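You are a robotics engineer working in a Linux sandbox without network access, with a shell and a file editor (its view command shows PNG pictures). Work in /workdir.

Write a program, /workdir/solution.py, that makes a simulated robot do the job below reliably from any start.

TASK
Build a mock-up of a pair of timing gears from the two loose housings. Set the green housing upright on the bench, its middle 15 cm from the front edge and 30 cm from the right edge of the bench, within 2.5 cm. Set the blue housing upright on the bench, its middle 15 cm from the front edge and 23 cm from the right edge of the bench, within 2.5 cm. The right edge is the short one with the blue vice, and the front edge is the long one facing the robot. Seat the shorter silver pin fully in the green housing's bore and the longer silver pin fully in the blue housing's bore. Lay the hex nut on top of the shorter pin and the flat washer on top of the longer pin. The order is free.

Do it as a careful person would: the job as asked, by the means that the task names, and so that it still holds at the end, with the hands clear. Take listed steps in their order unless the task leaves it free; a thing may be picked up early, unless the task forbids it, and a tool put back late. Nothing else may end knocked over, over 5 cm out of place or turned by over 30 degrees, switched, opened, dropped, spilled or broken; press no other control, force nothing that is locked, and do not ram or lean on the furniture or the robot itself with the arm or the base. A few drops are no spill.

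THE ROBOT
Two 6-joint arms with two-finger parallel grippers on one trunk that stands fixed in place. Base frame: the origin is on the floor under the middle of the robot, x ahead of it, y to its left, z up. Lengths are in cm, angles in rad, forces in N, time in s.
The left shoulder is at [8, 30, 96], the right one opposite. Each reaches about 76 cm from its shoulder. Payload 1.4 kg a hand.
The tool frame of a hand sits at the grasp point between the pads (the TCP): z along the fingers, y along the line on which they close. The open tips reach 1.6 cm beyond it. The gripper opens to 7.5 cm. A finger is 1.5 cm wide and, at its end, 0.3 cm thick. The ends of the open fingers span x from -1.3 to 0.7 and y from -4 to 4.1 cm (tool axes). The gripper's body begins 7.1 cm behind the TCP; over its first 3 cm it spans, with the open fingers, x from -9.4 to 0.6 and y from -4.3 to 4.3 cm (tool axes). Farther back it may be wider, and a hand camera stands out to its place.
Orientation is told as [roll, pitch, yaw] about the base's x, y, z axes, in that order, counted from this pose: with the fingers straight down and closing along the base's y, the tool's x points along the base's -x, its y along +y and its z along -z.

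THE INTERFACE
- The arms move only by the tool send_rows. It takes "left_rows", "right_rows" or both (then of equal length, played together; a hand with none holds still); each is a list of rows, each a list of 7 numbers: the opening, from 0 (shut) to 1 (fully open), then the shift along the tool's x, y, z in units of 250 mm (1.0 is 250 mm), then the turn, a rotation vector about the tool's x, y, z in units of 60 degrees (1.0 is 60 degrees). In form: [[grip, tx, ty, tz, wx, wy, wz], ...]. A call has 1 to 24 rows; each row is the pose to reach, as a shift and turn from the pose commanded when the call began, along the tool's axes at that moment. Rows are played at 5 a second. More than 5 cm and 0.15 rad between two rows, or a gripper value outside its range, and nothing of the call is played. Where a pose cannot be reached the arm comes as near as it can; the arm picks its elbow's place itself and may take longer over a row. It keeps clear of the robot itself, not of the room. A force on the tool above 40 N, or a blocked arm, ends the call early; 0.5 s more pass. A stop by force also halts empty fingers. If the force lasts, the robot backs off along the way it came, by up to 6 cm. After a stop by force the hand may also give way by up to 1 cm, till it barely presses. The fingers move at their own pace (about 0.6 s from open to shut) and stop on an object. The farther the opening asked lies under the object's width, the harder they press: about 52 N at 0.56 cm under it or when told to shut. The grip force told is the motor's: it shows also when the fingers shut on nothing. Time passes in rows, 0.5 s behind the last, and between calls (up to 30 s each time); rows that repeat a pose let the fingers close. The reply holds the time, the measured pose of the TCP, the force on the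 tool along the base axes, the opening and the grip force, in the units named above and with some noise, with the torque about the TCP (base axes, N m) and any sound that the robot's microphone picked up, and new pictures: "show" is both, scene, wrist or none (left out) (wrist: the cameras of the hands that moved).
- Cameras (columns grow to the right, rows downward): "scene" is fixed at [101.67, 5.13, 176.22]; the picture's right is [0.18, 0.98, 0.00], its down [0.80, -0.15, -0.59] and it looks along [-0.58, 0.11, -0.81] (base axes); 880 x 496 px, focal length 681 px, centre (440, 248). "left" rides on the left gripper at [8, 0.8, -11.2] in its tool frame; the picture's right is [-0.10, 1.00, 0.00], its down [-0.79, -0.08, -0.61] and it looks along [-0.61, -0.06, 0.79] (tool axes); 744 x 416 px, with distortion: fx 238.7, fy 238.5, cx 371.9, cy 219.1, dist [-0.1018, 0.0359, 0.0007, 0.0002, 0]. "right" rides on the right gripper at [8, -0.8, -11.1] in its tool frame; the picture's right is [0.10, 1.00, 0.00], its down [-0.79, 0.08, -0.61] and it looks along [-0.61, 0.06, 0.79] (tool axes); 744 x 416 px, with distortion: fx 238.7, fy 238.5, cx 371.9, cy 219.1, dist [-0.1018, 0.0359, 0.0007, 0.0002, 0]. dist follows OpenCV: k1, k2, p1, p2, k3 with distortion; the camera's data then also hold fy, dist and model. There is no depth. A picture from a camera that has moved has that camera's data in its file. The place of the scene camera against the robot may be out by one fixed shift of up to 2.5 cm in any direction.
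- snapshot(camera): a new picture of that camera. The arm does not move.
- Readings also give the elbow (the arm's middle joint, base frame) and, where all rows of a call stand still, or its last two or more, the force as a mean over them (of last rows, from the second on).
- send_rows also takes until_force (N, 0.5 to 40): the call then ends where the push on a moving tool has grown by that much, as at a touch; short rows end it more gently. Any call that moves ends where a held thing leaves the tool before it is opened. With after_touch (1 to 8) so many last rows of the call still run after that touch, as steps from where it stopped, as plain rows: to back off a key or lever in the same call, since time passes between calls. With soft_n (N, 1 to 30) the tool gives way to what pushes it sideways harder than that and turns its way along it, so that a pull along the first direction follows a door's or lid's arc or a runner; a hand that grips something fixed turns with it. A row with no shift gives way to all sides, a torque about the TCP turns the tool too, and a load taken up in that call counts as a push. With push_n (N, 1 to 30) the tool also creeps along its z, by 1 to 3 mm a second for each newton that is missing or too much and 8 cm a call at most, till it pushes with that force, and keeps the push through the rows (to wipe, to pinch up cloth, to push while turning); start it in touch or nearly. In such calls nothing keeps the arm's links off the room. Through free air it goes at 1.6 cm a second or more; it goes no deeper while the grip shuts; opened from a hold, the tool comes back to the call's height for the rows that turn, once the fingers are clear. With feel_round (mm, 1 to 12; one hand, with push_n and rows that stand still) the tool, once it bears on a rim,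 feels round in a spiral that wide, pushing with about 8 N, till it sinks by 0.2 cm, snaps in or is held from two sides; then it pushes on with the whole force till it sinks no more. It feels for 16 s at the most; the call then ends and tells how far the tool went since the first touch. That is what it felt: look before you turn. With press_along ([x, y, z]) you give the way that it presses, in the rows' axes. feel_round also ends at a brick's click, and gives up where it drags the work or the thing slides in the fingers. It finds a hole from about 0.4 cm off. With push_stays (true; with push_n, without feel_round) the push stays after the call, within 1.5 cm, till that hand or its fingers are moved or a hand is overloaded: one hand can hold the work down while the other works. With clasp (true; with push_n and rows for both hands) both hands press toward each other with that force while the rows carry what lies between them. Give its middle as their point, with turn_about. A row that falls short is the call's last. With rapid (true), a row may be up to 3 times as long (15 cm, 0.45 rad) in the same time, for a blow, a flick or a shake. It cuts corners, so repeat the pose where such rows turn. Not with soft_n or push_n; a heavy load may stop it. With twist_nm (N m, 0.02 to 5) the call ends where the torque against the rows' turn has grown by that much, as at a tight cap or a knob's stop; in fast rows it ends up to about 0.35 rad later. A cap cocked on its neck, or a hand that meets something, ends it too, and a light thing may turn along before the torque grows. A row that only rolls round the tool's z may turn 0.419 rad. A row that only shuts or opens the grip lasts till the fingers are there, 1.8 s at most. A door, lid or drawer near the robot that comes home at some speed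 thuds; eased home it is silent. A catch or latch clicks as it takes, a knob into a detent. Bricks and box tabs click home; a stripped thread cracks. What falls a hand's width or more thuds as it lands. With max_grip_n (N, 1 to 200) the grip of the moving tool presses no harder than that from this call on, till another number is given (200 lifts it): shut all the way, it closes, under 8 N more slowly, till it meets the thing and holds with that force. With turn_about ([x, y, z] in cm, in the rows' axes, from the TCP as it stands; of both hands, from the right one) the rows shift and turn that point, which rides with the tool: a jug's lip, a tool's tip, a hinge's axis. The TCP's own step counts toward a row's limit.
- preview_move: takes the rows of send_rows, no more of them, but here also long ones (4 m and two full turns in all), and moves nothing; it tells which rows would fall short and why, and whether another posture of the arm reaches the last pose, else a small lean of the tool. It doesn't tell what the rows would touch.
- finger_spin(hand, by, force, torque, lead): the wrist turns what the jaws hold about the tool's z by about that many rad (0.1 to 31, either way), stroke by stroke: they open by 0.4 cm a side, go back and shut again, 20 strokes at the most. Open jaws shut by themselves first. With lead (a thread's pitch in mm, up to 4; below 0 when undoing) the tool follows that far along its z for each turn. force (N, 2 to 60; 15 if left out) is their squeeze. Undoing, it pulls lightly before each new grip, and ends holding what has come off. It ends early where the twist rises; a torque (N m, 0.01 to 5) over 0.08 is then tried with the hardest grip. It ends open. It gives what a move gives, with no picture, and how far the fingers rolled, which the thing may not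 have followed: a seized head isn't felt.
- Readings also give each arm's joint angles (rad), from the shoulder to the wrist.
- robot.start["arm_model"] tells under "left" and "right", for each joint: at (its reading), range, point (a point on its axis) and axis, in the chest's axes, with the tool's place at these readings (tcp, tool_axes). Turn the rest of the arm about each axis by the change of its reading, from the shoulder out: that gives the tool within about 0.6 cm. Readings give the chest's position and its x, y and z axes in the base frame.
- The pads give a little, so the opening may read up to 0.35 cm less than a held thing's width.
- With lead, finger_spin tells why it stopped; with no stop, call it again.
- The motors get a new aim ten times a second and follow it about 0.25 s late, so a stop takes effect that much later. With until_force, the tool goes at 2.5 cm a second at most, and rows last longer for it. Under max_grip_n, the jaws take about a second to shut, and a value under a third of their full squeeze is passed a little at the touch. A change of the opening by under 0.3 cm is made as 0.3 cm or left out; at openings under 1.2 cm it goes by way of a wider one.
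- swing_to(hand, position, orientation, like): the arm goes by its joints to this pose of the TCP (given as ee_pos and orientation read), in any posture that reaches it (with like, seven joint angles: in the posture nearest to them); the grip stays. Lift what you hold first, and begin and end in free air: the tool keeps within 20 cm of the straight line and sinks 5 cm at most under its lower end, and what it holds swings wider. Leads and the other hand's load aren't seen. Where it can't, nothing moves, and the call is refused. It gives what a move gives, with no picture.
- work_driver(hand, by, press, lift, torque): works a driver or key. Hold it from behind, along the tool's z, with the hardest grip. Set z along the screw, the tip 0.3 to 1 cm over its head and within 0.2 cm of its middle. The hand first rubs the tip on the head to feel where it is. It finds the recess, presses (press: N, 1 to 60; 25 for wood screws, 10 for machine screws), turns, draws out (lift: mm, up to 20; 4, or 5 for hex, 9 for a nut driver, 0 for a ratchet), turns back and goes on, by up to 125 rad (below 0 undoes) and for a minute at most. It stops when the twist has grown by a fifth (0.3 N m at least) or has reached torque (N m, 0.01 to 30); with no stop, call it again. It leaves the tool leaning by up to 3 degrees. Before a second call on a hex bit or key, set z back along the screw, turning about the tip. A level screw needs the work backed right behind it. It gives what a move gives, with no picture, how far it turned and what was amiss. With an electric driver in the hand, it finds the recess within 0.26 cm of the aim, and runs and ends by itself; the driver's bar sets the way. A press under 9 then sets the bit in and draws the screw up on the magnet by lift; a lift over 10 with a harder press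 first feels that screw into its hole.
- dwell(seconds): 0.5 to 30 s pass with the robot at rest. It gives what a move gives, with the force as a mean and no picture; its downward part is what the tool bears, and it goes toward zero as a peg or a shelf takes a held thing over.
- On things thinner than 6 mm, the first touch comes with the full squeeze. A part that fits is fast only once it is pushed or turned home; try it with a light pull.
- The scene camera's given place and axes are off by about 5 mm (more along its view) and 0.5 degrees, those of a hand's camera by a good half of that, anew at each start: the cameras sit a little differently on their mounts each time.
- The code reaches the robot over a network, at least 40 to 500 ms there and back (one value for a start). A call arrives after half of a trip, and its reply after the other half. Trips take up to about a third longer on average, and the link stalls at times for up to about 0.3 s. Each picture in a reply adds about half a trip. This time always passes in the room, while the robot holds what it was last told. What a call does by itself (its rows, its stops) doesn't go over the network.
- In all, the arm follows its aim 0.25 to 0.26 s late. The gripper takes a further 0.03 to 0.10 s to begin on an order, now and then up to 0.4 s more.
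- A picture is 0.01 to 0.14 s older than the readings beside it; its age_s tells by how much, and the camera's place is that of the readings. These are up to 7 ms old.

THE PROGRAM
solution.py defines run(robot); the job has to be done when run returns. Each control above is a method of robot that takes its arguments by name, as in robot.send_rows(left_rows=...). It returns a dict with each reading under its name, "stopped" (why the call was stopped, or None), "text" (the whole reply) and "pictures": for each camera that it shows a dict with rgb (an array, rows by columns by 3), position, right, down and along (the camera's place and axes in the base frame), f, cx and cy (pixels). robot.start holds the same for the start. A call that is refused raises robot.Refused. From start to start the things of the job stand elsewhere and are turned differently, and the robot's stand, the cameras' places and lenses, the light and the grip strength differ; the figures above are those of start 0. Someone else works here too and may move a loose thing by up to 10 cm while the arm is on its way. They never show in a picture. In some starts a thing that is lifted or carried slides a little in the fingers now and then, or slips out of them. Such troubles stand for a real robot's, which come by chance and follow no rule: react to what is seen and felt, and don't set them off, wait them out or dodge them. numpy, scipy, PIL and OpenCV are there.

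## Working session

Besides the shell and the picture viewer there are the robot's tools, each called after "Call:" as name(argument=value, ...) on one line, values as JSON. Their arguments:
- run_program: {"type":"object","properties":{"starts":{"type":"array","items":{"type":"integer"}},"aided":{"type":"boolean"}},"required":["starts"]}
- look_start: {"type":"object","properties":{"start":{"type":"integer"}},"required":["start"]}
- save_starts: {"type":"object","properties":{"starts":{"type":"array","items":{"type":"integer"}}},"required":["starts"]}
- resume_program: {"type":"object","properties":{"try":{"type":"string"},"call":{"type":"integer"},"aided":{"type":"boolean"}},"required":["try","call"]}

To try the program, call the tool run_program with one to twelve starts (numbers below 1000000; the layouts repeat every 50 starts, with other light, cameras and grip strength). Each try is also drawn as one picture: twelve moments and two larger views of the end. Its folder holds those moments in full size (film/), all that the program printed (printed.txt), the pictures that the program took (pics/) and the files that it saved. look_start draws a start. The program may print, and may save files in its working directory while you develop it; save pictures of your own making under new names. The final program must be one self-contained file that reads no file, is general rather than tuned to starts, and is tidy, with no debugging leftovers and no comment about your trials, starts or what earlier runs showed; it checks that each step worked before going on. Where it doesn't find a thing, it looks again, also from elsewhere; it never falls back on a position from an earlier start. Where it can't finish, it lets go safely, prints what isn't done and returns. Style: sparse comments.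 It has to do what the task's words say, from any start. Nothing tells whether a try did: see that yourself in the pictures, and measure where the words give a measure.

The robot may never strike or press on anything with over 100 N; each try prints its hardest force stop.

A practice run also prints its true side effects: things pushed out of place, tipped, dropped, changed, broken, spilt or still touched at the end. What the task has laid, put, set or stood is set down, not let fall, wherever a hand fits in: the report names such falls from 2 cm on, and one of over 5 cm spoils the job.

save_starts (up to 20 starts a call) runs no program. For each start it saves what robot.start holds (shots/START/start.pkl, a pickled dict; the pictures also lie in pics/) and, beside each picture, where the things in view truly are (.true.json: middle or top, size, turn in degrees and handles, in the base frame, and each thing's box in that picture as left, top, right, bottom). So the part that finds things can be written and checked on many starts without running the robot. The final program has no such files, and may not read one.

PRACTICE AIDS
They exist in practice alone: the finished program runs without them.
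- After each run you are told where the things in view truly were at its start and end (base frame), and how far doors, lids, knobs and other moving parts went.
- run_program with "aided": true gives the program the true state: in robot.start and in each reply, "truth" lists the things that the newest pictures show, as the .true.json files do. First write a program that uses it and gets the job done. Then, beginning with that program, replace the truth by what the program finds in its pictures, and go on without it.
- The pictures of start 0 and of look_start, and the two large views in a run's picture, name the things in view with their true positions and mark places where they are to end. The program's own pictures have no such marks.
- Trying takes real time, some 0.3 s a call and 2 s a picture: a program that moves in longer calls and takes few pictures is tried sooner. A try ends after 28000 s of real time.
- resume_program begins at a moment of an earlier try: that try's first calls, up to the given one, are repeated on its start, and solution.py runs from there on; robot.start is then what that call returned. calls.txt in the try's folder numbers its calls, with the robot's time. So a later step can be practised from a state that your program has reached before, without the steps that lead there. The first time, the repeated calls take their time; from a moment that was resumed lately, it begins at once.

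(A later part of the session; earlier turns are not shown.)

```bash
cd /workdir && cat src/f_world.py src/g_plan.py
```

```text
# ---------------------------------------------------------------- what is known of the parts

class Part:
    """Its pose is a block of the filter: a foot point and a small turn on top of .turn, in its holder's frame."""

    def __init__(self, kind):
        self.kind = kind
        self.holder, self.turn = None, np.eye(3)
        self.known = False  # it has a place in the filter
        self.named = False  # a close view has shown that the thing there is this part
        self.sure = False  # a close view has shown it there, and none has missed it since
        self.turn_known = False
        self.rejected, self.failures = [], []


class World:
    FOUND = {"blue": 0.52, "green": 0.52, "long": 0.45, "short": 0.45, "nut": 0.38, "washer": 0.3}

    def __init__(self, robot):
        self.robot = robot
        self.estimate = Filter()
        self.estimate.reset("scene", 0, [0.008] * 3 + [1.4] * 3)
        self.arms = [Arm(robot, name, self.estimate) for name in ("right", "left")]
        self.parts = {kind: Part(kind) for kind in SIZE}

    def known(self):
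        return [part for part in self.parts.values() if part.known]

    def corner(self):
        """Where the bench's front and right edges meet; None until they are found."""
        return self.estimate.x[self.estimate.at["corner"]] if "corner" in self.estimate.at else None

    def area(self):
        """Where to search: the front right of the bench, or all that the arms reach."""
        corner = self.corner()
        return ([28, -45], [68, 45]) if corner is None else (corner - 1, corner + [34, 74])

    def pose(self, part, x=None):
        x = self.estimate.x if x is None else x
        block = x[self.estimate.at[part.kind]]
        p, R = block[:3], rot(block[3:]) @ part.turn
        if part.holder is None:
            return p, R
        tool, turned = part.holder.pose(x)
        return tool + turned @ p, turned @ R

    def place(self, part):
        return self.pose(part)[0]

    def hold(self, part, arm):
        """The fingers have shut on the part, which centres it between them and squares it to them."""
        def in_tool(x):
            (tool, turned), p = arm.pose(x), self.pose(part, x)[0]
            return np.r_[(p - tool) @ turned * [1, 0, 1], 0, 0, 0]

        turn = arm.pose()[1].T @ self.pose(part)[1]
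        self.estimate.replace(part.kind, in_tool, [part.kind] + arm.blocks, [0.06, 0.03, 0.06, 0.008, 0.015, 0.03])
        axis = turn[:, 2]
        part.holder, part.turn = arm, rot(np.cross(axis, unit(axis * [1, 0, 1]))) @ turn

    def let_go(self, part, level, sd=0.15):
        """The part should now stand upright with its foot at this level."""
        turn = self.pose(part)[1]
        self.estimate.replace(part.kind, lambda x: np.r_[self.pose(part, x)[0][:2], level, 0, 0, 0],
                              [part.kind] + part.holder.blocks, [sd, sd, 0, 0, 0, sd / 3])
        part.holder, part.turn, part.sure = None, rot(UP * np.arctan2(turn[1, 0], turn[0, 0])), False

    def follow_along(self, part, leader, sd):
        """The part stands on one axis with the leader."""
        i = self.estimate.at[part.kind]
        self.estimate.replace(part.kind, lambda x: np.r_[self.pose(leader, x)[0][:2], x[i[2:]]],
                              [part.kind, leader.kind] + (leader.holder.blocks if leader.holder else []),
                              [sd, sd, 0, 0, 0, sd / 2])

    def camera(self, arm, view):
        """The function that gives a view's true eye and axes from the unknowns, and the blocks that it uses."""
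        if arm is not None:
            return arm.camera, list(arm.blocks)
        eye, axes, i = view.eye, view.axes, self.estimate.at["scene"]
        return lambda x: (eye + x[i[3:]], rot(x[i[:3]]) @ axes), ["scene"]

    def aim(self, view, x):
        view.eye, view.axes = view.camera(x)
        view.hand = (*view.arm.pose(x), view.arm.opening) if view.arm else None
        view.solids = {part: self.pose(part, x) for part in self.known()}

    def look(self, arm=None, targets=(), edges=False):
        """Takes a picture with that arm's camera, or the scene's, and learns from it."""
        name = arm.name if arm else "scene"
        view = View(self.robot.snapshot(camera=name)["pictures"][name])
        view.arm = arm
        view.camera, view.blocks = self.camera(arm, view)
        if arm is None:
            self.estimate.fade("scene", 1, [0.001] * 3 + [0.1] * 3)
        elif arm.finger_views < 3 and arm.opening > 7:
            self.fit_fingers(view, arm)
        parts = [part for part in self.known() if part.named or part in targets or part.kind in HOUSINGS]
        view.seen, missed = self.track(view, parts, targets)
        for part in missed:
            part.sure &= part.kind == "washer"  # it blends in from some sides
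        for part in view.seen if arm else []:
            part.sure = part.named = True
        if edges and self.corner() is not None:
            self.fit_edges(view)
        return view

    def fit_fingers(self, view, arm):
        estimate, fingers = self.estimate, finger_outline(arm.opening)

        def predicted(x):
            eye, axes = arm.lens_in_tool(x)
            return view.lens((fingers - eye) @ axes)

        x = estimate.x
        uv = predicted(x)
        shifts = square(16, 1.0)[:, None, None, :2]
        level, inward = np.log(view.rgb.mean(2) + 25), 2 * normals(uv)
        darker = np.clip(sample(level, uv + shifts - inward) - sample(level, uv + shifts + inward), -0.4, 0.4)
        if darker.mean((1, 2)).max() < 0.15:
            return
        uv = uv + shifts[np.argmax(darker.mean((1, 2)))]
        for reach in (4, 3, 2):
            found, n, contrast = view.snap(uv, reach)
            x, cov = estimate.fit(lambda x: ((predicted(x) - found) * n).sum(-1).mean(-1), arm.blocks[2:], x,
                                  0.5 + 0.03 / (contrast + 0.003))
            uv = predicted(x)
        estimate.x, estimate.cov = x, cov
        arm.finger_views += 1

    def fit_edges(self, view):
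        """Fits all unknowns to the pieces of the bench's edges that show."""
        corner, estimate, spots, sides = self.corner(), self.estimate, [], []
        for axis, length in ((0, 66), (1, 24)):
            at = corner[axis] + np.arange(1.5, -1.6, -0.1)
            for start in corner[1 - axis] + np.arange(1, length, 6):
                profile = edge_profile(view, axis, at, (start, start + 6))
                spot = on_bench(np.roll([at[np.argmax(profile - 0.1 * np.abs(at - corner[axis]))], start + 3], axis))
                if profile.max() > 0.7 and view.steepness(spot) > 0.5:
                    spots.append(spot)
                    sides.append(axis)
        if len(spots) < 3:
            return
        spots, sides = np.array(spots), np.array(sides)
        rays = (spots - view.eye) @ view.axes

        def misfit(x):
            eye, axes = view.camera(x)
            d = rays @ axes.T
            hits = eye + d * (BENCH - eye[2]) / d[:, 2:]
            return hits[np.arange(len(sides)), sides] - x[estimate.at["corner"][sides]]

        self.say("edges", np.array([misfit(estimate.x)[sides == k].mean() if (sides == k).any() else np.nan for k in (0, 1)]), np.bincount(sides))
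        estimate.x, estimate.cov = estimate.fit(misfit, view.blocks + ["corner"], estimate.x,
                                                0.15 / view.steepness(spots), 0.25 ** 2 * (sides == sides[:, None]))
        self.aim(view, estimate.x)

    def mistaken(self, view, part, spot):
        """Whether the thing at this spot is rather the part's look-alike."""
        other = self.parts.get(LOOKS_LIKE.get(part.kind))
        if other is None or other.sure:
            return False
        solids, view.solids = view.solids, {key: pose for key, pose in view.solids.items() if key not in (part, other)}
        rival = likeness(view, other.kind, on_bench(spot) + square(1.2, 0.1)).max()
        own = likeness(view, part.kind, on_bench(spot) + square(0.6, 0.1)).max()
        view.solids = solids
        self.note(part, "rival", rival - own, 0)
        return rival > own

    def track(self, view, parts, targets):
        """Finds the parts near where they are expected and fits all unknowns to them; gives the seen and missed."""
        estimate = self.estimate
        x, cov = estimate.x.copy(), estimate.cov.copy()
        seen, missed = [], []
        for part in parts:
            self.aim(view, x)
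            p, R = view.solids[part]
            height, names = SIZE[part.kind][1], view.blocks + [part.kind]
            edges = p + outline(part.kind, (view.eye - p) @ R, corners=False) @ R.T
            share, scale = view.shows(edges[:, 1], part).mean(), view.pixels(p)
            sharpness = scale * min(0.8, 1.3 * view.steepness(p)) if part.kind in RINGS else scale
            if share < 0.35 or (view.arm and sharpness < 5 and part not in targets):
                continue

            def pixel(x, offset=np.zeros(3)):
                (eye, axes), (p, R) = view.camera(x), self.pose(part, x)
                return view.lens((p + R[:, 2] * height + offset - eye) @ axes)

            expected, slope = estimate.linear(pixel, x, names)
            spread = slope @ cov @ slope.T + np.eye(2)
            reach = np.clip(3.5 * np.sqrt(np.linalg.eigvalsh(spread)[1]) / scale, 0.8, 6)
            if reach > 2 and part.kind not in HOUSINGS and part not in targets:
                continue
            sight = unit(p - view.eye)
            across = unit(np.cross(view.axes[:, 1], sight))
            offsets = square(reach, max(0.8 / scale, reach / 30)) @ [across, np.cross(sight, across), sight]
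            shifts = pixel(x, offsets) - expected
            surprise = np.sqrt((shifts @ np.linalg.inv(spread) * shifts).sum(1))
            scores = likeness(view, part.kind, p + offsets, R, part, edges_only=part.named)
            best = np.argmax(scores - 0.025 * np.minimum(surprise, 6))
            self.note(part, "", scores[best], surprise[best])
            ray = p + offsets[best] - view.eye
            if (scores[best] < self.FOUND[part.kind] + 0.15 * (surprise[best] > 4.5) or view.arm and not part.named
                    and self.mistaken(view, part, view.eye + ray * (BENCH - view.eye[2]) / ray[2])):
                missed += [part] if share > 0.7 else []
                continue
            if surprise[best] > 4.5:
                doubt = [0.5, 0.05, 0.5, 0, 0.15, 0] if part.holder else [0.6, 0.6, 0, 0, 0, 0.15]
                estimate.fade(part.kind, 1, doubt)
                i = estimate.at[part.kind]
                cov[i, i] += np.square(doubt)
                slope = estimate.linear(pixel, x, names)[1]
                spread = slope @ cov @ slope.T + np.eye(2)
            gain = cov @ slope.T @ np.linalg.inv(spread)
            x, cov = x + gain @ shifts[best], cov - gain @ slope @ cov
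            seen.append(part)
        self.fit_outlines(view, seen, x)
        self.aim(view, estimate.x)
        for part in seen:
            if not part.turn_known and (part.kind in HOUSINGS or part.kind == "nut"):
                p, R = view.solids.pop(part)
                if part.holder is None and view.pixels(p) > (10 if part.kind == "nut" else 0):
                    part.turn, part.turn_known = best_turn(view, part.kind, p, R), True
                    i = estimate.at[part.kind][5]
                    estimate.x[i], estimate.cov[i, i] = 0, 0.1 ** 2
                view.solids[part] = p, R
        return seen, missed

    def fit_outlines(self, view, parts, x):
        for reach in (3, 2, 2):
            self.aim(view, x)
            pieces, sd, shared = [], [], []
            for part in parts:
                p, R = view.solids[part]
                local = outline(part.kind, (view.eye - p) @ R, part.turn_known)
                local = local[view.shows(p + local @ R.T, part).all(1)]
                if len(local) > 2:
                    found, n, contrast = view.snap(view.project(p + local @ R.T), reach)
                    pieces.append((part, local, found, n))
                    sd.append(0.4 + 0.6 * view.noise / (contrast + 1e-4))
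                    outward = np.sign(((found - found.mean((0, 1))) * n).sum((1, 2)))
                    shared.append(np.c_[0.2 * n.mean(1), 0.25 * outward])
            if not pieces:
                return

            def misfit(x):
                eye, axes = view.camera(x)
                out = []
                for part, local, found, n in pieces:
                    p, R = self.pose(part, x)
                    out.append(((view.lens((p + local @ R.T - eye) @ axes) - found) * n).sum(-1).mean(-1))
                return np.concatenate(out)

            names = view.blocks + [part.kind for part in parts]
            x, cov = self.estimate.fit(misfit, names, x, np.concatenate(sd), block_diag(*[s @ s.T for s in shared]))
        self.estimate.x, self.estimate.cov = x, cov

    def search(self, view, part, near=None):
        """Looks for a part all over the bench, or near a spot; if it is there, it is known from now on."""
        self.aim(view, self.estimate.x)
        view.solids = {other: pose for other, pose in view.solids.items() if other is not part and other.sure}
        low, high = self.area()
        if near is not None:
            low, high = np.maximum(low, near[:2] - 13), np.minimum(high, near[:2] + 13)
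        spots, scores = scan(view, part.kind, low, high)
        if part.kind in RINGS:
            scores -= 0.05 * np.maximum(spots[:, 0] - self.corner()[0] - 24, 0)  # the clutter stands at the back
        for other, (p, _) in view.solids.items():
            away = norm(spots - on_bench(p))
            nested = {other.kind, part.kind} & set(HOUSINGS) and {other.kind, part.kind} & set(PINS)
            scores[(away < SIZE[other.kind][0] + SIZE[part.kind][0]) & (away > (0.7 if nested else -1))] = 0
        for p in part.rejected:
            scores[norm(spots - p) < 1.5] = 0
        while scores.max(initial=0) > self.FOUND[part.kind] + 0.05:
            spot = spots[np.argmax(scores)]
            self.note(part, "*", scores.max(), 0)
            if not self.mistaken(view, part, spot):
                self.put(view, part, spot)
                return True
            scores[norm(spots - spot) < 2] = 0
        return False

    def put(self, view, part, spot):
        """Starts the part's block at a spot seen in this view, and as unsure as that view's pose is."""
        ray = (spot - view.eye) @ view.axes

        def where(x):
            eye, axes = view.camera(x)
            d = axes @ ray
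            return np.r_[eye + d * (BENCH - eye[2]) / d[2], 0, 0, 0]

        self.estimate.reset(part.kind, 0, np.zeros(6))
        self.estimate.replace(part.kind, where, view.blocks, [0.3, 0.3, 0, 0, 0, 0])
        part.turn, part.known = np.eye(3), True
        part.named = part.sure = part.turn_known = False
        self.track(view, [part], [part])


# ---------------------------------------------------------------- planning

FINGER = np.array([[0.6, 0.3, 1.6], [-0.4, 0.3, 1.6], [0.7, 0.5, 0.2], [-1.7, 0.4, 0.2], [0.7, 0.8, -1.4],
                   [-1.5, 0.8, -1.4], [-3.6, 0.6, -1.4], [0.7, 1.7, -3.2], [-2.4, 1.7, -3.2], [-5.5, 1.2, -3.2],
                   [0.7, 2.3, -4.8], [-3, 2.3, -4.8], [-7, 2.3, -4.8]])
BODY = np.array([[x, y, z, 1.0] for x in (-0.3, -4.3, -8.4) for y in (-3.4, 0, 3.4) for z in (-6.5, -10)]
                + [[8, 0, -11.2, 3.0], [4, 0, -12, 2.5]])

# The point of the pads (tool x, z) that goes on the part's axis, the tips' height over its foot, the squeeze.
GRIP = {"green": (-0.1, 0.9, 0.85, 40), "blue": (-0.1, 0.9, 0.9, 40), "short": (-0.2, 0.6, 2.6, 200),
        "long": (-0.2, 0.6, 3.1, 200), "nut": (0.1, 1.3, 0.15, 25), "washer": (0.4, 1.5, 0.0, 20)}


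def width(kind):
    return 1.6 if kind == "nut" else 2 * SIZE[kind][0]


def hand_balls(opening):
    """The hand's outside as balls (x, y, z, radius) in the tool frame."""
    finger = np.c_[FINGER + [0, opening / 2, 0], np.zeros(len(FINGER))]
    return np.vstack([finger, finger * [1, -1, 1, 1], BODY])


def grip_pose(kind, foot, yaw, tilt):
    x, z, tips, _ = GRIP[kind]
    R = hand_turn(yaw, tilt)
    return foot - R @ [x, 0, z] * [1, 1, 0] + UP * (tips - (R @ FINGER[0])[2]), R


def columns(kind, p, R):
    """Upright cylinders (x, y, radius, top) that cover a part."""
    radius, height = SIZE[kind]
    out = [[*(p + R[:, 2] * z)[:2], radius, p[2] + max(z * R[2, 2] + radius * norm(R[:2, 2]), 0)]
           for z in np.linspace(0, height, 3)]
    if kind in HOUSINGS:
        corners = p + np.c_[grid([-1.7, 1.7], [-1.2, 1.2]), np.zeros(4)] @ R.T
        out += [[x, y, 1.45, z + FLANGE[2]] for x, y, z in corners]
    return np.array(out)


def gaps(balls, p, R, obstacles):
    """From each ball of a hand at this pose to each obstacle: the gap sideways and the gap above it."""
    centres, radii = p + balls[:, :3] @ R.T, balls[:, 3:]
    return (norm(centres[:, None, :2] - obstacles[:, :2]) - obstacles[:, 2] - radii,
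            centres[:, 2:] - obstacles[:, 3] - radii)


def load_balls(kind, pose, tool):
    """The foot of a part as balls in the frame of the tool that holds it."""
    points = np.c_[square(1, 1)[:, :2] * [2.2, 1.7], np.full(9, 0.7)] if kind in HOUSINGS else np.zeros((1, 3))
    if kind not in HOUSINGS:
        points = np.vstack([points, ring(SIZE[kind][0], 0, 3).reshape(-1, 3)])
    return np.c_[(pose[0] + points @ pose[1].T - tool[0]) @ tool[1], points[:, 2]]


def best_yaw(arm, kind, stands, yaws, obstacles, back, load=np.zeros((0, 4))):
    """The cost and yaw of the best way to hold the hand at a part in all these stands (foot, tilt), or None."""
    balls, options = np.vstack([load, hand_balls(width(kind) + 1.6)]), []
    for yaw in yaws:
        poses = [grip_pose(kind, foot, yaw, tilt) for foot, tilt in stands]
        room = min(np.maximum(*gaps(balls, p, R, obstacles)).min() for p, R in poses)
        centres = np.array([p + balls[:, :3] @ R.T for p, R in poses])
        room = min(room, (centres[..., 2] - balls[:, 3])[:, -2:].min() - BENCH)
        deep = (centres[..., 0] + balls[:, 3])[centres[..., 2] < BENCH + 12].max() - max(back, stands[0][0][0] + 1)
        if room > 0.1:
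            cost = 0.5 * wrap(yaw - arm.bearing(stands[0][0])) ** 2 + max(1.2 - room, 0) ** 2 + 0.3 * max(deep, 0)
            options.append((cost, yaw, poses[0]))
    for cost, yaw, (p, R) in sorted(options, key=lambda option: option[0])[:6]:
        margin = min(arm.margin(p + UP * lift, R) for lift in (0, 4))
        if margin > 0.03:
            return cost + 6 * max(0.4 - margin, 0) ** 2, yaw
    return None


def route(start, end, balls, obstacles, floor, front):
    """Two level legs from above start to above end, the first as low as may be, the second over what is in the way."""
    (p0, R0), (p1, R1) = start, end
    turn = rotvec(R1 @ R0.T)
    t = np.linspace(0, 1, int(max(norm(p1 - p0) / 1.2, norm(turn) / 0.06)) + 2)
    turns, best = [rot(s * turn) @ R0 for s in t], None
    at_start = gaps(balls, p0, R0, obstacles)[0]
    wanted = np.where(at_start > 0.5, np.minimum(at_start - 0.2, 1.5), 1.5)
    for bend in (0, 0.15, -0.15, 0.3, -0.3, 0.5, -0.5):
        for skew in (1, 0.6, 1.6):
            path = p0 + np.outer(t, p1 - p0) + np.outer(bend * np.sin(np.pi * t ** skew), np.cross(UP, p1 - p0))
            path[:, 2] = floor
            path[-1, 2] = max(floor, p1[2])
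            for p, R in zip(path, turns):
                sideways, above = gaps(balls, p, R, obstacles)
                p[2] += np.max(1.2 - above[sideways < wanted], initial=0)
            split = np.argmax(np.r_[path[1:, 2], np.inf] > path[0, 2] + 0.5) + 1
            path[:split, 2], path[split:, 2] = path[:split, 2].max(), path[:, 2].max()
            astray = path[:, 0].max() - max(p0[0], p1[0]) + max(min(p0[0], p1[0], front + 6) - path[:, 0].min(), 0)
            cost = (path[:, 2].mean() + path[:, 2].max()) / 2 + 3 * abs(bend) + 2 * astray
            if best is None or cost < best[0]:
                poses = list(zip(path, turns))
                best = cost, [leg for leg in (poses[:split], poses[split:]) if leg]
    return best[1]
```

```bash
cd /workdir && cat src/h_job.py; cat dev/hook.py; cat build.sh
```

```text
# ---------------------------------------------------------------- looking about

class Trouble(Exception):
    pass


class Scout(World):
    def travel(self, arm, p, R):
        """Takes the empty hand over everything to this pose, once the other hand is out of the way."""
        for other in self.arms:
            if other is not arm and norm(p - self.rest(arm)) > 4:
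                self.park(other)
        here, turned = arm.pose()
        high = BENCH + 10
        if here[2] < high - 2:
            arm.follow([(here + UP * 2.5, turned), (arm.within_reach(np.r_[here[:2], high], turned), turned)], 2.0)
        arm.grip = 1.0
        over = [(arm.within_reach(np.r_[p[:2], high], R), R)] if p[2] < high and norm((p - here)[:2]) > 4 else []
        if not arm.follow(over + [(p, R)], 3.5):
            raise Trouble(f"the {arm.name} arm met something")

    def rest(self, arm):
        return np.array([27, arm.pivots[0, 1] * 1.1, BENCH + 18])

    def park(self, arm):
        if norm(arm.pose()[0] - self.rest(arm)) > 4:
            self.travel(arm, self.rest(arm), hand_turn(0, 0.1))

    def peer(self, spot, targets=(), swing=0.0, back=0.0, height=10):
        """Looks at a spot with the nearer hand's camera, so that it shows short of the fingertips."""
        arm = min(self.arms, key=lambda arm: norm(spot - arm.pivots[0]))
        for tilt in np.arange(0.1 + back, 0.9, 0.08):
            R = hand_turn(arm.bearing(spot) + swing, tilt)
            eye, ray = R @ [8, 0, -11.2], R @ [-5.5, 0, 12.8]
            p = spot - eye + ray * (height + eye[2] + BENCH - spot[2]) / ray[2]
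            if arm.margin(p, R) > 0.15:
                break
        self.travel(arm, arm.within_reach(p, R), R)
        return self.look(arm, targets, edges=True)

    def overview(self):
        for arm in self.arms:
            self.park(arm)
        return self.look(edges=True)

    def sweep(self):
        """Views of the whole area: the scene's, then the hands' along the front and farther back."""
        yield self.overview()
        yield self.overview()
        low, high = self.area()
        for x, ys in ((11, (0.14, 0.36, 0.56, 0.76)), (22, (0.7, 0.42, 0.2))):
            for y in ys:
                yield self.peer(on_bench([low[0] + x, low[1] + y * (high[1] - low[1])]), height=13)

    def confirm(self, part):
        """Looks closely at where the part should be, from several sides; follows it if it is nearby."""
        for swing, back in ((0, 0.1), (0.6, 0.3), (-0.6, 0.2), (0, 0.4)):
            spot = self.place(part)
            view = self.peer(spot + UP * SIZE[part.kind][1] / 2, [part], swing, back)
            if part in view.seen:
                return True
            if spot[2] < BENCH + 1:
                self.search(view, part, spot)
        part.rejected.append(on_bench(self.place(part)))
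        part.known = False
        return False

    def find(self, part):
        """Searches ever more widely until a close view shows the part."""
        self.say("find", part.kind)
        if part.known and self.confirm(part):
            return
        part.rejected = []
        for view in self.sweep():
            if self.search(view, part) and self.confirm(part):
                return
        raise Trouble("it was not found")

    def find_corner(self):
        inside = np.min([self.place(part)[:2] for part in self.known()] or [[50, -10]], 0) - 2
        views = [self.overview()]
        for offset in ([-2, -4], [-2, 10], [4, -8], [-6, 0], [-4, 20], [0, -14]):
            views.append(self.peer(on_bench(inside + offset), height=14))
            front = find_edge(views, 0, inside[0], (inside[1], inside[1] + 45))
            right = front and find_edge(views, 1, inside[1], (front + 2, front + 24))
            if len(views) > 2 and right is not None:
                self.estimate.reset("corner", [front, right], [1.0, 1.0])
                self.fit_edges(views[-1])
                return
        raise Trouble("the bench's edges were not found")


# ---------------------------------------------------------------- the job

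class Job(Scout):
    LEAN = 0.24
    TRIES = 5

    def obstacles(self, *but):
        standing = [part for part in self.known() if part.holder is None and part not in but]
        return np.vstack([np.zeros(4)] + [columns(part.kind, *self.pose(part)) for part in standing])

    def below(self, part):
        """The parts that this one belongs on, from the top down."""
        under = self.parts.get(GOES_ON.get(part.kind))
        return [under] + self.below(under) if under else []

    def goal(self, part):
        if part.kind in HOUSINGS:  # a little apart, so that one flange can't land on the other
            return on_bench(self.corner() + FROM_EDGES[part.kind] + [0, 0.3 if part.kind == "green" else -0.3])
        under = self.below(part)[0]
        return self.place(under) + UP * (0 if part.kind in PINS else SIZE[under.kind][1])

    def riders(self, part):
        """The parts that stand in or on this one, from the top down."""
        above = RINGS + PINS * (part.kind in HOUSINGS) if part.kind not in RINGS else ()
        return [other for other in map(self.parts.get, above) if other.known and not other.holder
                and norm((self.place(other) - self.place(part))[:2]) < 1.2]

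    def in_place(self, part):
        if not part.known or part.holder or not all(self.in_place(under) for under in self.below(part)[:1]):
            return False
        miss = self.place(part) - self.goal(part)
        slack = 0.7 if part.kind not in HOUSINGS else 1.9 if self.riders(part) else 1.1
        return norm(miss[:2]) < slack and abs(miss[2]) < 0.3

    def spare_spots(self, part):
        """Free places on the bench, the nearest first."""
        spots = on_bench(self.corner() + grid(np.arange(6, 21, 2.0), np.arange(8, 55, 2.0)))
        taken = [self.place(other) for other in self.known() if other is not part]
        taken += [self.goal(self.parts[kind]) for kind in HOUSINGS]
        room = norm(spots[:, None] - on_bench(taken)).min(1)
        return spots[np.argsort(norm(spots - self.place(part)) + 6 * np.maximum(9 - room, 0))[:8]]

    def put_yaw(self, part, arm, tilt, load, spot):
        """The cost and yaw for setting the part down at a spot, or else at its goal."""
        foot = self.goal(part) if spot is None else spot
        stands, under = [(foot, tilt)], self.below(part)[:1] if spot is None else []
        if under and part.kind in PINS:
            stands.append((foot + UP * (SIZE[under[0].kind][1] - 1), tilt + self.LEAN))
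        yaws = arm.bearing(foot) + np.radians(np.arange(-60, 61, 10))
        return best_yaw(arm, part.kind, stands, yaws, self.obstacles(part, *under), self.corner()[0] + 26, load)

    def plan(self, part, spot):
        """The arm, its tilt and its yaws for taking the part and for setting it down, or None."""
        (foot, R), best = self.pose(part), (np.inf,)
        for arm in self.arms:
            for tilt in np.radians(np.arange(10, 56, 5)):
                if 1.5 * tilt ** 2 > best[0]:
                    break
                yaws = arm.bearing(foot) + np.radians(np.arange(-70, 71, 10))
                if part.kind == "nut":
                    yaws = np.arctan2(R[1, 0], R[0, 0]) + np.radians(np.arange(0, 360, 60))
                take = best_yaw(arm, part.kind, [(foot, tilt)], yaws, self.obstacles(part, *self.below(part)[:int(foot[2] > BENCH + 1)]),
                                self.corner()[0] + 26)
                if take:
                    load = load_balls(part.kind, (foot, R), grip_pose(part.kind, foot, take[1], tilt))
                    put = self.put_yaw(part, arm, tilt, load, spot)
                    if put and take[0] + put[0] + 1.5 * tilt ** 2 < best[0]:
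                        best = take[0] + put[0] + 1.5 * tilt ** 2, arm, tilt, take[1], put[1]
        self.say("plan", part.kind, spot, len(best) > 1 and best[1].name, np.degrees(best[2:]), "cost %.2f" % best[0])
        return best[1:] or None

    def take(self, part, arm, tilt, yaw, trusted):
        """Grips the part; gives False, with nothing touched, if it doesn't show where it should be."""
        def pose(lift=0.0):
            p, R = grip_pose(part.kind, self.place(part), yaw, tilt)
            return p + UP * lift, R

        def still_there():
            return (part in self.look(arm, [part]).seen or trusted) and norm(pose()[0] - p) < 1.5

        p, R = pose()
        self.travel(arm, arm.within_reach(np.r_[p[:2], max(BENCH + 8.5, p[2] + 3)], R), R)
        if not still_there():
            return False
        arm.grip = (width(part.kind) + 2.6) / 7.5
        if not arm.follow([pose(3.0), pose(1.3)], 1.2):
            raise Trouble("the hand met something above it")
        if not still_there():
            return False
        arm.grip = (width(part.kind) + 1.6) / 7.5
        arm.shift([pose(0.3)])
        if part.kind == "washer":
            arm.settle(*pose(-0.1), 0.15, 0.08, 0.5, 4)
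        else:
            arm.settle(*pose(), 0.12, 0.15, 0.25)
        self.say("at", arm.pose()[0] - pose()[0])
        arm.set_grip(0, GRIP[part.kind][3])
        self.say("grip", arm.opening)
        if abs(arm.opening - width(part.kind) + 0.1) > 0.3:
            part.sure = part.turn_known = False
            self.estimate.fade(part.kind, 1, [0.4, 0.4, 0, 0, 0, 0])
            self.back_off(arm, part)
            raise Trouble("the grip missed it")
        self.hold(part, arm)
        return True

    def back_off(self, arm, part):
        arm.set_grip(max(width(part.kind) + 1.6, arm.opening + 1))
        p, R = arm.pose()
        arm.follow([(p + UP * 1.5, R), (p + UP * 2.8 - 1.5 * R[:, 2], R)], 0.8)
        self.estimate.fade(arm.blocks[1], 0, arm.SWAY)

    def aimed(self, part, foot, yaw, lean=0.0):
        """The tool's pose that stands the held part there, tipped by lean over its edge nearest the hand."""
        (tool, turned), (p, R) = part.holder.pose(), self.pose(part)
        righting = np.cross(R[:, 2], UP)
        upright = rot(righting / max(1, norm(righting) / 0.6)) @ turned
        upright = rot(UP * wrap(yaw - np.arctan2(upright[1, 1], upright[0, 1]) + np.pi / 2)) @ upright
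        edge = rot(UP * yaw) @ [-SIZE[part.kind][0], 0, 0]
        tip = rot(rot(UP * yaw) @ [0, -lean, 0])
        return foot + edge - tip @ (upright @ turned.T @ (p - tool) + edge), tip @ upright

    def check_grip(self, part):
        if part.holder.opening < width(part.kind) - 0.6:
            self.say("slipped", part.holder.opening, self.place(part))
            self.let_go(part, BENCH, 1.0)
            part.named = part.turn_known = False
            raise Trouble("it slipped out")

    def carry(self, part, p, R):
        """Lifts the part and takes it, as low as the other parts allow, to above this pose of the tool."""
        arm = part.holder
        balls = np.vstack([hand_balls(arm.opening), load_balls(part.kind, self.pose(part), arm.pose())])
        for leg in route(arm.pose(), (p, R), balls, self.obstacles(), arm.pose()[0][2] + 1.4, self.corner()[0]):
            self.say("leg", len(leg), leg[0][0][2] - arm.pose()[0][2])
            done = arm.rise(leg[0][0][2]) and arm.shift(leg, 1.3)
            self.check_grip(part)
            if not done:
                raise Trouble("it met something on the way")

    def watch(self, part, housing=None):
        """Sees how the part sits in the fingers, and that the housing that it goes to is still there."""
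        self.estimate.fade(part.kind, 1, [0.04, 0, 0.04, 0, 0.01, 0])
        view = self.look(part.holder, [part] + self.below(part))
        if part not in view.seen:
            self.estimate.fade(part.kind, 1, [0.3, 0, 0.3, 0, 0.1, 0])
            self.track(view, [part], [part])
        if housing and housing not in view.seen:
            if not self.search(view, housing, self.place(housing)) or not self.in_place(housing):
                housing.sure = False
                raise Trouble(f"the {housing.kind} housing has moved")

    def release(self, part, level):
        arm = part.holder
        self.check_grip(part)
        self.say("down", self.place(part) - self.goal(part))
        self.let_go(part, level)
        self.back_off(arm, part)
        self.look(arm, [part] + self.below(part))
        self.say("left", self.place(part) - self.goal(part), part.sure)

    def set_down(self, part, yaw, spot=None):
        arm, under = part.holder, self.below(part) if spot is None else []

        def pose(lift):
            return self.aimed(part, (self.goal(part) if spot is None else spot) + UP * lift, yaw)

        self.carry(part, *pose(1.3))
        self.watch(part, *under[-1:])
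        if self.place(part)[2] - (self.goal(part) if under else on_bench([0, 0]))[2] > 2:
            arm.follow([pose(1.2)], 0.6)
            self.watch(part)
        arm.shift([pose(0.5)])
        if under:
            self.watch(part)
            arm.settle(*pose(0.4), 0.1)
        arm.settle(*pose(0.03), 0.15 if under else 0.4, 0.12, 1, 3)
        self.release(part, self.goal(part)[2] if under else BENCH)

    def insert(self, pin, yaw):
        """Dips the leaning pin's edge in the bore, draws it to the wall, which centres the housing, and rights it."""
        arm, housing = pin.holder, self.below(pin)[0]
        rim, outward = SIZE[housing.kind][1], rot(UP * yaw)[:, 0]

        def pose(out, lift, lean=self.LEAN):
            return self.aimed(pin, self.place(housing) + outward * out + UP * (rim + lift), yaw, lean)

        def height():
            return self.place(pin)[2] - BENCH

        self.carry(pin, *pose(0.45, 1.4, 0))
        for out in (0.45, 0.6, 0.35):
            self.watch(pin, housing)
            arm.follow([pose(out, 1.2)], 0.6)
            self.watch(pin)
            arm.shift([pose(out, 0.5)])
            self.watch(pin)
            arm.settle(*pose(out, 0.25), 0.12)
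            self.say("hover", self.rel(pin, yaw))
            arm.settle(*pose(out, -0.25), 0.3, 0.1, 1, 3)
            self.say("dip", self.rel(pin, yaw))
            arm.settle(*pose(-0.2, -0.65), 0.2, 0.15, 1, 3)
            self.say("swept", self.rel(pin, yaw))
            if height() < rim - 0.05:
                arm.shift([pose(-0.3, -1.0, self.LEAN / 2), pose(-0.3, -1.5, 0)], 0.25)
                self.say("upright", self.rel(pin, yaw))
            self.check_grip(pin)
            if height() < rim - 0.5:
                arm.settle(*pose(0, -rim, 0), 0.4, 0.15, 1, 3)
                if height() < 0.5:
                    self.follow_along(housing, pin, 0.3)
                    return self.release(pin, BENCH)
            p, R = arm.pose()
            arm.follow([(p + UP * (rim + 1.4 - height()), R)], 0.4)
            arm.rise(arm.pose()[0][2] + rim + 1.4 - height())
            self.check_grip(pin)
            self.estimate.fade(housing.kind, 1, [0.4, 0.4, 0, 0, 0, 0.15])
            self.estimate.fade(pin.kind, 1, [0.1, 0, 0.1, 0, 0.04, 0])
            self.estimate.fade(arm.blocks[1], 0, arm.SWAY)
            arm.shift([pose(0.45, 1.6, 0)], 0.6)
        raise Trouble("it doesn't go into the bore")

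    def move(self, part, spot=None):
        """Takes the part to a spot on the bench, or else to its goal."""
        for trusted in (False, False, True):
            plan = self.plan(part, spot)
            if plan is None:
                raise Trouble("no hand can take it there")
            arm, tilt, take, put = plan
            if self.take(part, arm, tilt, take, trusted):
                self.tilt = tilt
                return self.insert(part, put) if part.kind in PINS and spot is None else self.set_down(part, put, spot)
            self.find(part)
        raise Trouble("it doesn't stay where it was seen")

    def in_the_way(self, part):
        """A part that has to be moved before this one can go to its place."""
        others = [other for other in self.known() if other is not part and not self.in_place(other)]
        if part.kind in HOUSINGS:
            reach = {other: 3.7 + (3.4 if other.kind in HOUSINGS else SIZE[other.kind][0]) for other in others}
            blocking = [other for other in others if norm((self.place(other) - self.goal(part))[:2]) < reach[other]]
            for other in self.riders(part) + blocking:
                return (self.riders(other) + [other])[0]
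        if others and self.plan(part, None) is None:
            ends = on_bench([self.place(part), self.goal(part)])
            return min(others, key=lambda other: norm(self.place(other) - ends).min())
        return None

    def advance(self, part):
        other = self.in_the_way(part)
        if other is None:
            return self.move(part)
        for spot in self.spare_spots(other):
            if self.plan(other, spot):
                return self.move(other, spot)
        raise Trouble(f"the {NAMES[other.kind]} is in the way")

    def put_aside(self, part):
        """Stands a held part on a free spot, or failing that lowers it as far as it goes and lets go."""
        arm = part.holder
        try:
            load = load_balls(part.kind, self.pose(part), arm.pose())
            for spot in self.spare_spots(part):
                put = self.put_yaw(part, arm, self.tilt, load, spot)
                if put:
                    return self.set_down(part, put[1], spot)
        except Trouble:
            if part.holder is None:
                return
        p, R = arm.pose()
        arm.follow([(p - UP * (self.place(part)[2] - BENCH + 0.3), R)], 0.4)
        self.let_go(part, BENCH, 1.0)
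        self.back_off(arm, part)

    def attempt(self, action, part):
        try:
            action(part)
        except Trouble as trouble:
            self.say("TROUBLE", part.kind, trouble)
            part.failures.append(str(trouble))
            for held in self.known():
                if held.holder:
                    self.put_aside(held)

    def work(self):
        parts = list(self.parts.values())
        for part in parts[:2]:
            self.attempt(self.find, part)
        self.find_corner()
        inspected = False
        for turn in range(40):
            self.overview()
            for part in parts:
                if not part.sure and len(part.failures) < self.TRIES:
                    self.attempt(self.find, part)
            if turn == 0:
                self.peer(on_bench(self.corner() + [9, 7]), height=13)
                self.say("corner", self.corner())
            ready = [part for part in parts if part.sure and len(part.failures) < self.TRIES and not self.in_place(part)
                     and all(self.in_place(under) for under in self.below(part))]
            if ready:
                inspected = False
                self.attempt(self.advance, min(ready, key=lambda part: (part.kind in RINGS, len(part.failures))))
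            elif all(part.sure or len(part.failures) >= self.TRIES for part in parts):
                if inspected:
                    return
                inspected = True
                for part in parts:
                    part.sure = False


def run(robot):
    job = Job(robot)
    try:
        job.work()
        for arm in job.arms:
            job.park(arm)
    except (Trouble, robot.Refused) as trouble:
        print("Stopped:", trouble)
    for part in job.parts.values():
        if job.corner() is None or not (part.sure and job.in_place(part)):
            print(f"Not done: the {NAMES[part.kind]} is not in its place", *[f"({why})" for why in part.failures[-1:]])


# ======== dev hook
import pickle, copy, traceback, time
np.set_printoptions(precision=2, suppress=True, linewidth=200)
TN={'spare bearing housing':'green','chipped bearing housing':'blue','short aluminium pin':'short','aluminium pin':'long','nut':'nut','washer':'washer'}
class Tap:
    def __init__(s, robot):
        s.r=robot; s.start=robot.start; s.Refused=robot.Refused; s.calls=[]; s.truth={}; s.npic=0; s.take(s.start)
    def take(s, rep):
        for t in rep.get('truth') or []:
            if t['name'] in TN: s.truth[TN[t['name']]]=t
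        s.last=rep
    def __getattr__(s, name):
        def call(**kw):
            rep=getattr(s.r,name)(**kw); s.take(rep)
            small={k:v for k,v in rep.items() if k not in('pictures','truth')}
            s.calls.append((name,kw,small,{k:(t['centre'],t.get('tilt'),t.get('yaw')) for k,t in s.truth.items()}))
            if rep['stopped']: OUT.append('   !! stopped call %d: %s'%(len(s.calls),rep['stopped']))
            return rep
        return call
OUT=[];LOOKS=[];EVENTS=[]
def _say(s,*a):
    t=s.robot.truth; extra=''
    if a[0]=='edges': NOTES.append('edges %s %s'%a[1:]); return
    if NOTES: OUT.append('     also '+' '.join(NOTES)); NOTES.clear()
    if a[0] in('TROUBLE','slipped'): EVENTS.append(' '.join(map(str,a[1:3])) if a[0]=='TROUBLE' else 'SLIP')
    cur=getattr(s,'_cur',None)
    if cur and t and cur in t and a[0] not in('plan','find'):
        c=np.array(t[cur]['centre'],float)
        ref=np.array(t[GOES_ON[cur]]['centre'],float) if cur in GOES_ON else np.zeros(3)
        extra=' | T %s z%.2f tilt %s'%((c-ref)[:2],c[2]-82-SIZE[cur][1]/2,t[cur].get('tilt'))
    OUT.append('%d '%len(s.robot.calls)+' '.join('%.2f'%x if isinstance(x,float) else str(x) for x in a)+extra)
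World.say=_say
def _rel(s,pin,yaw):
    p,R=s.pose(pin);o=rot(UP*yaw)[:,0];h=s.below(pin)[0]
    return (p-1.25*unit(o-R[:,2]*(o@R[:,2]))+1.25*o-s.place(h)-UP*SIZE[h.kind][1])@rot(UP*yaw)
Job.rel=_rel
_take=Job.take
def take(s,part,*a,**k):
    s._cur=part.kind; return _take(s,part,*a,**k)
Job.take=take
NOTES=[]
World.note=lambda s,p,tag,sc,su:NOTES.append('%s%s %.2f/%.1f'%(p.kind[:2],tag,sc,su))
_look=World.look
def state(s):
    def plain(o): return {k:(v.name if isinstance(v,Arm) else v) for k,v in o.__dict__.items() if k not in('estimate','robot')}
    return copy.deepcopy(dict(est=s.estimate.__dict__,arms=[plain(a) for a in s.arms],parts=[plain(p) for p in s.parts.values()]))
def look(s,arm=None,targets=(),edges=False):
    if NOTES: OUT.append('     also '+' '.join(NOTES)); NOTES.clear()
    st=state(s); p0=arm.pose()[0] if arm else 0
    v=_look(s,arm,targets,edges)
    pic=s.robot.last['pictures'][arm.name if arm else 'scene']
    LOOKS.append(dict(state=st,arm=arm and arm.name,targets=[t.kind for t in targets],edges=edges,call=len(s.robot.calls),truth=copy.deepcopy(s.robot.truth),pic={**pic,'rgb':cv2.imencode('.png',pic['rgb'])[1]},rep={k:x for k,x in s.robot.last.items() if k not in('pictures','truth')}))
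    OUT.append('     L%d %s %s jump %s'%(len(LOOKS)-1,arm.name[0] if arm else 's',' '.join(NOTES),arm.pose()[0]-p0 if arm else '')); NOTES.clear()
    return v
World.look=look
_run=run
def run(robot):
    tap=Tap(robot);t0=time.process_time()
    try: _run(tap)
    except Exception:
        OUT.append(traceback.format_exc()); print(OUT[-1][-400:])
    st={k:v for k,v in robot.start.items()}
    pickle.dump(dict(start=st,calls=tap.calls,looks=LOOKS),open('log.pkl','wb'))
    open('out.txt','w').write('\n'.join(OUT)+'\n')
    T=tap.truth
    if len(T)==6:
        b=[t for t in robot.start['truth'] if 'bench' in t['name']][0]['top'];c={k:np.array(t['centre'],float) for k,t in T.items()}
        print(' '.join('%s %.1f'%(k,norm(c[k][:2]-[b[0]-14,b[1]-60]-FROM_EDGES[k])) for k in HOUSINGS),' '.join('%s %.1f z%.1f'%(k,norm((c[k]-c[o])[:2]),c[k][2]-82) for k,o in GOES_ON.items()))
    print('looks',len(LOOKS),'cpu %.0f'%(time.process_time()-t0),EVENTS)
#!/bin/bash
# build.sh [dev]
cd /workdir
if [ "$1" = dev ]; then cat src/[a-z]_*.py dev/hook.py > solution.py
else cat src/[a-z]_*.py | grep -v -E '^\s*self\.(say|note)\(' > solution.py; fi
python3 -m py_compile solution.py
```

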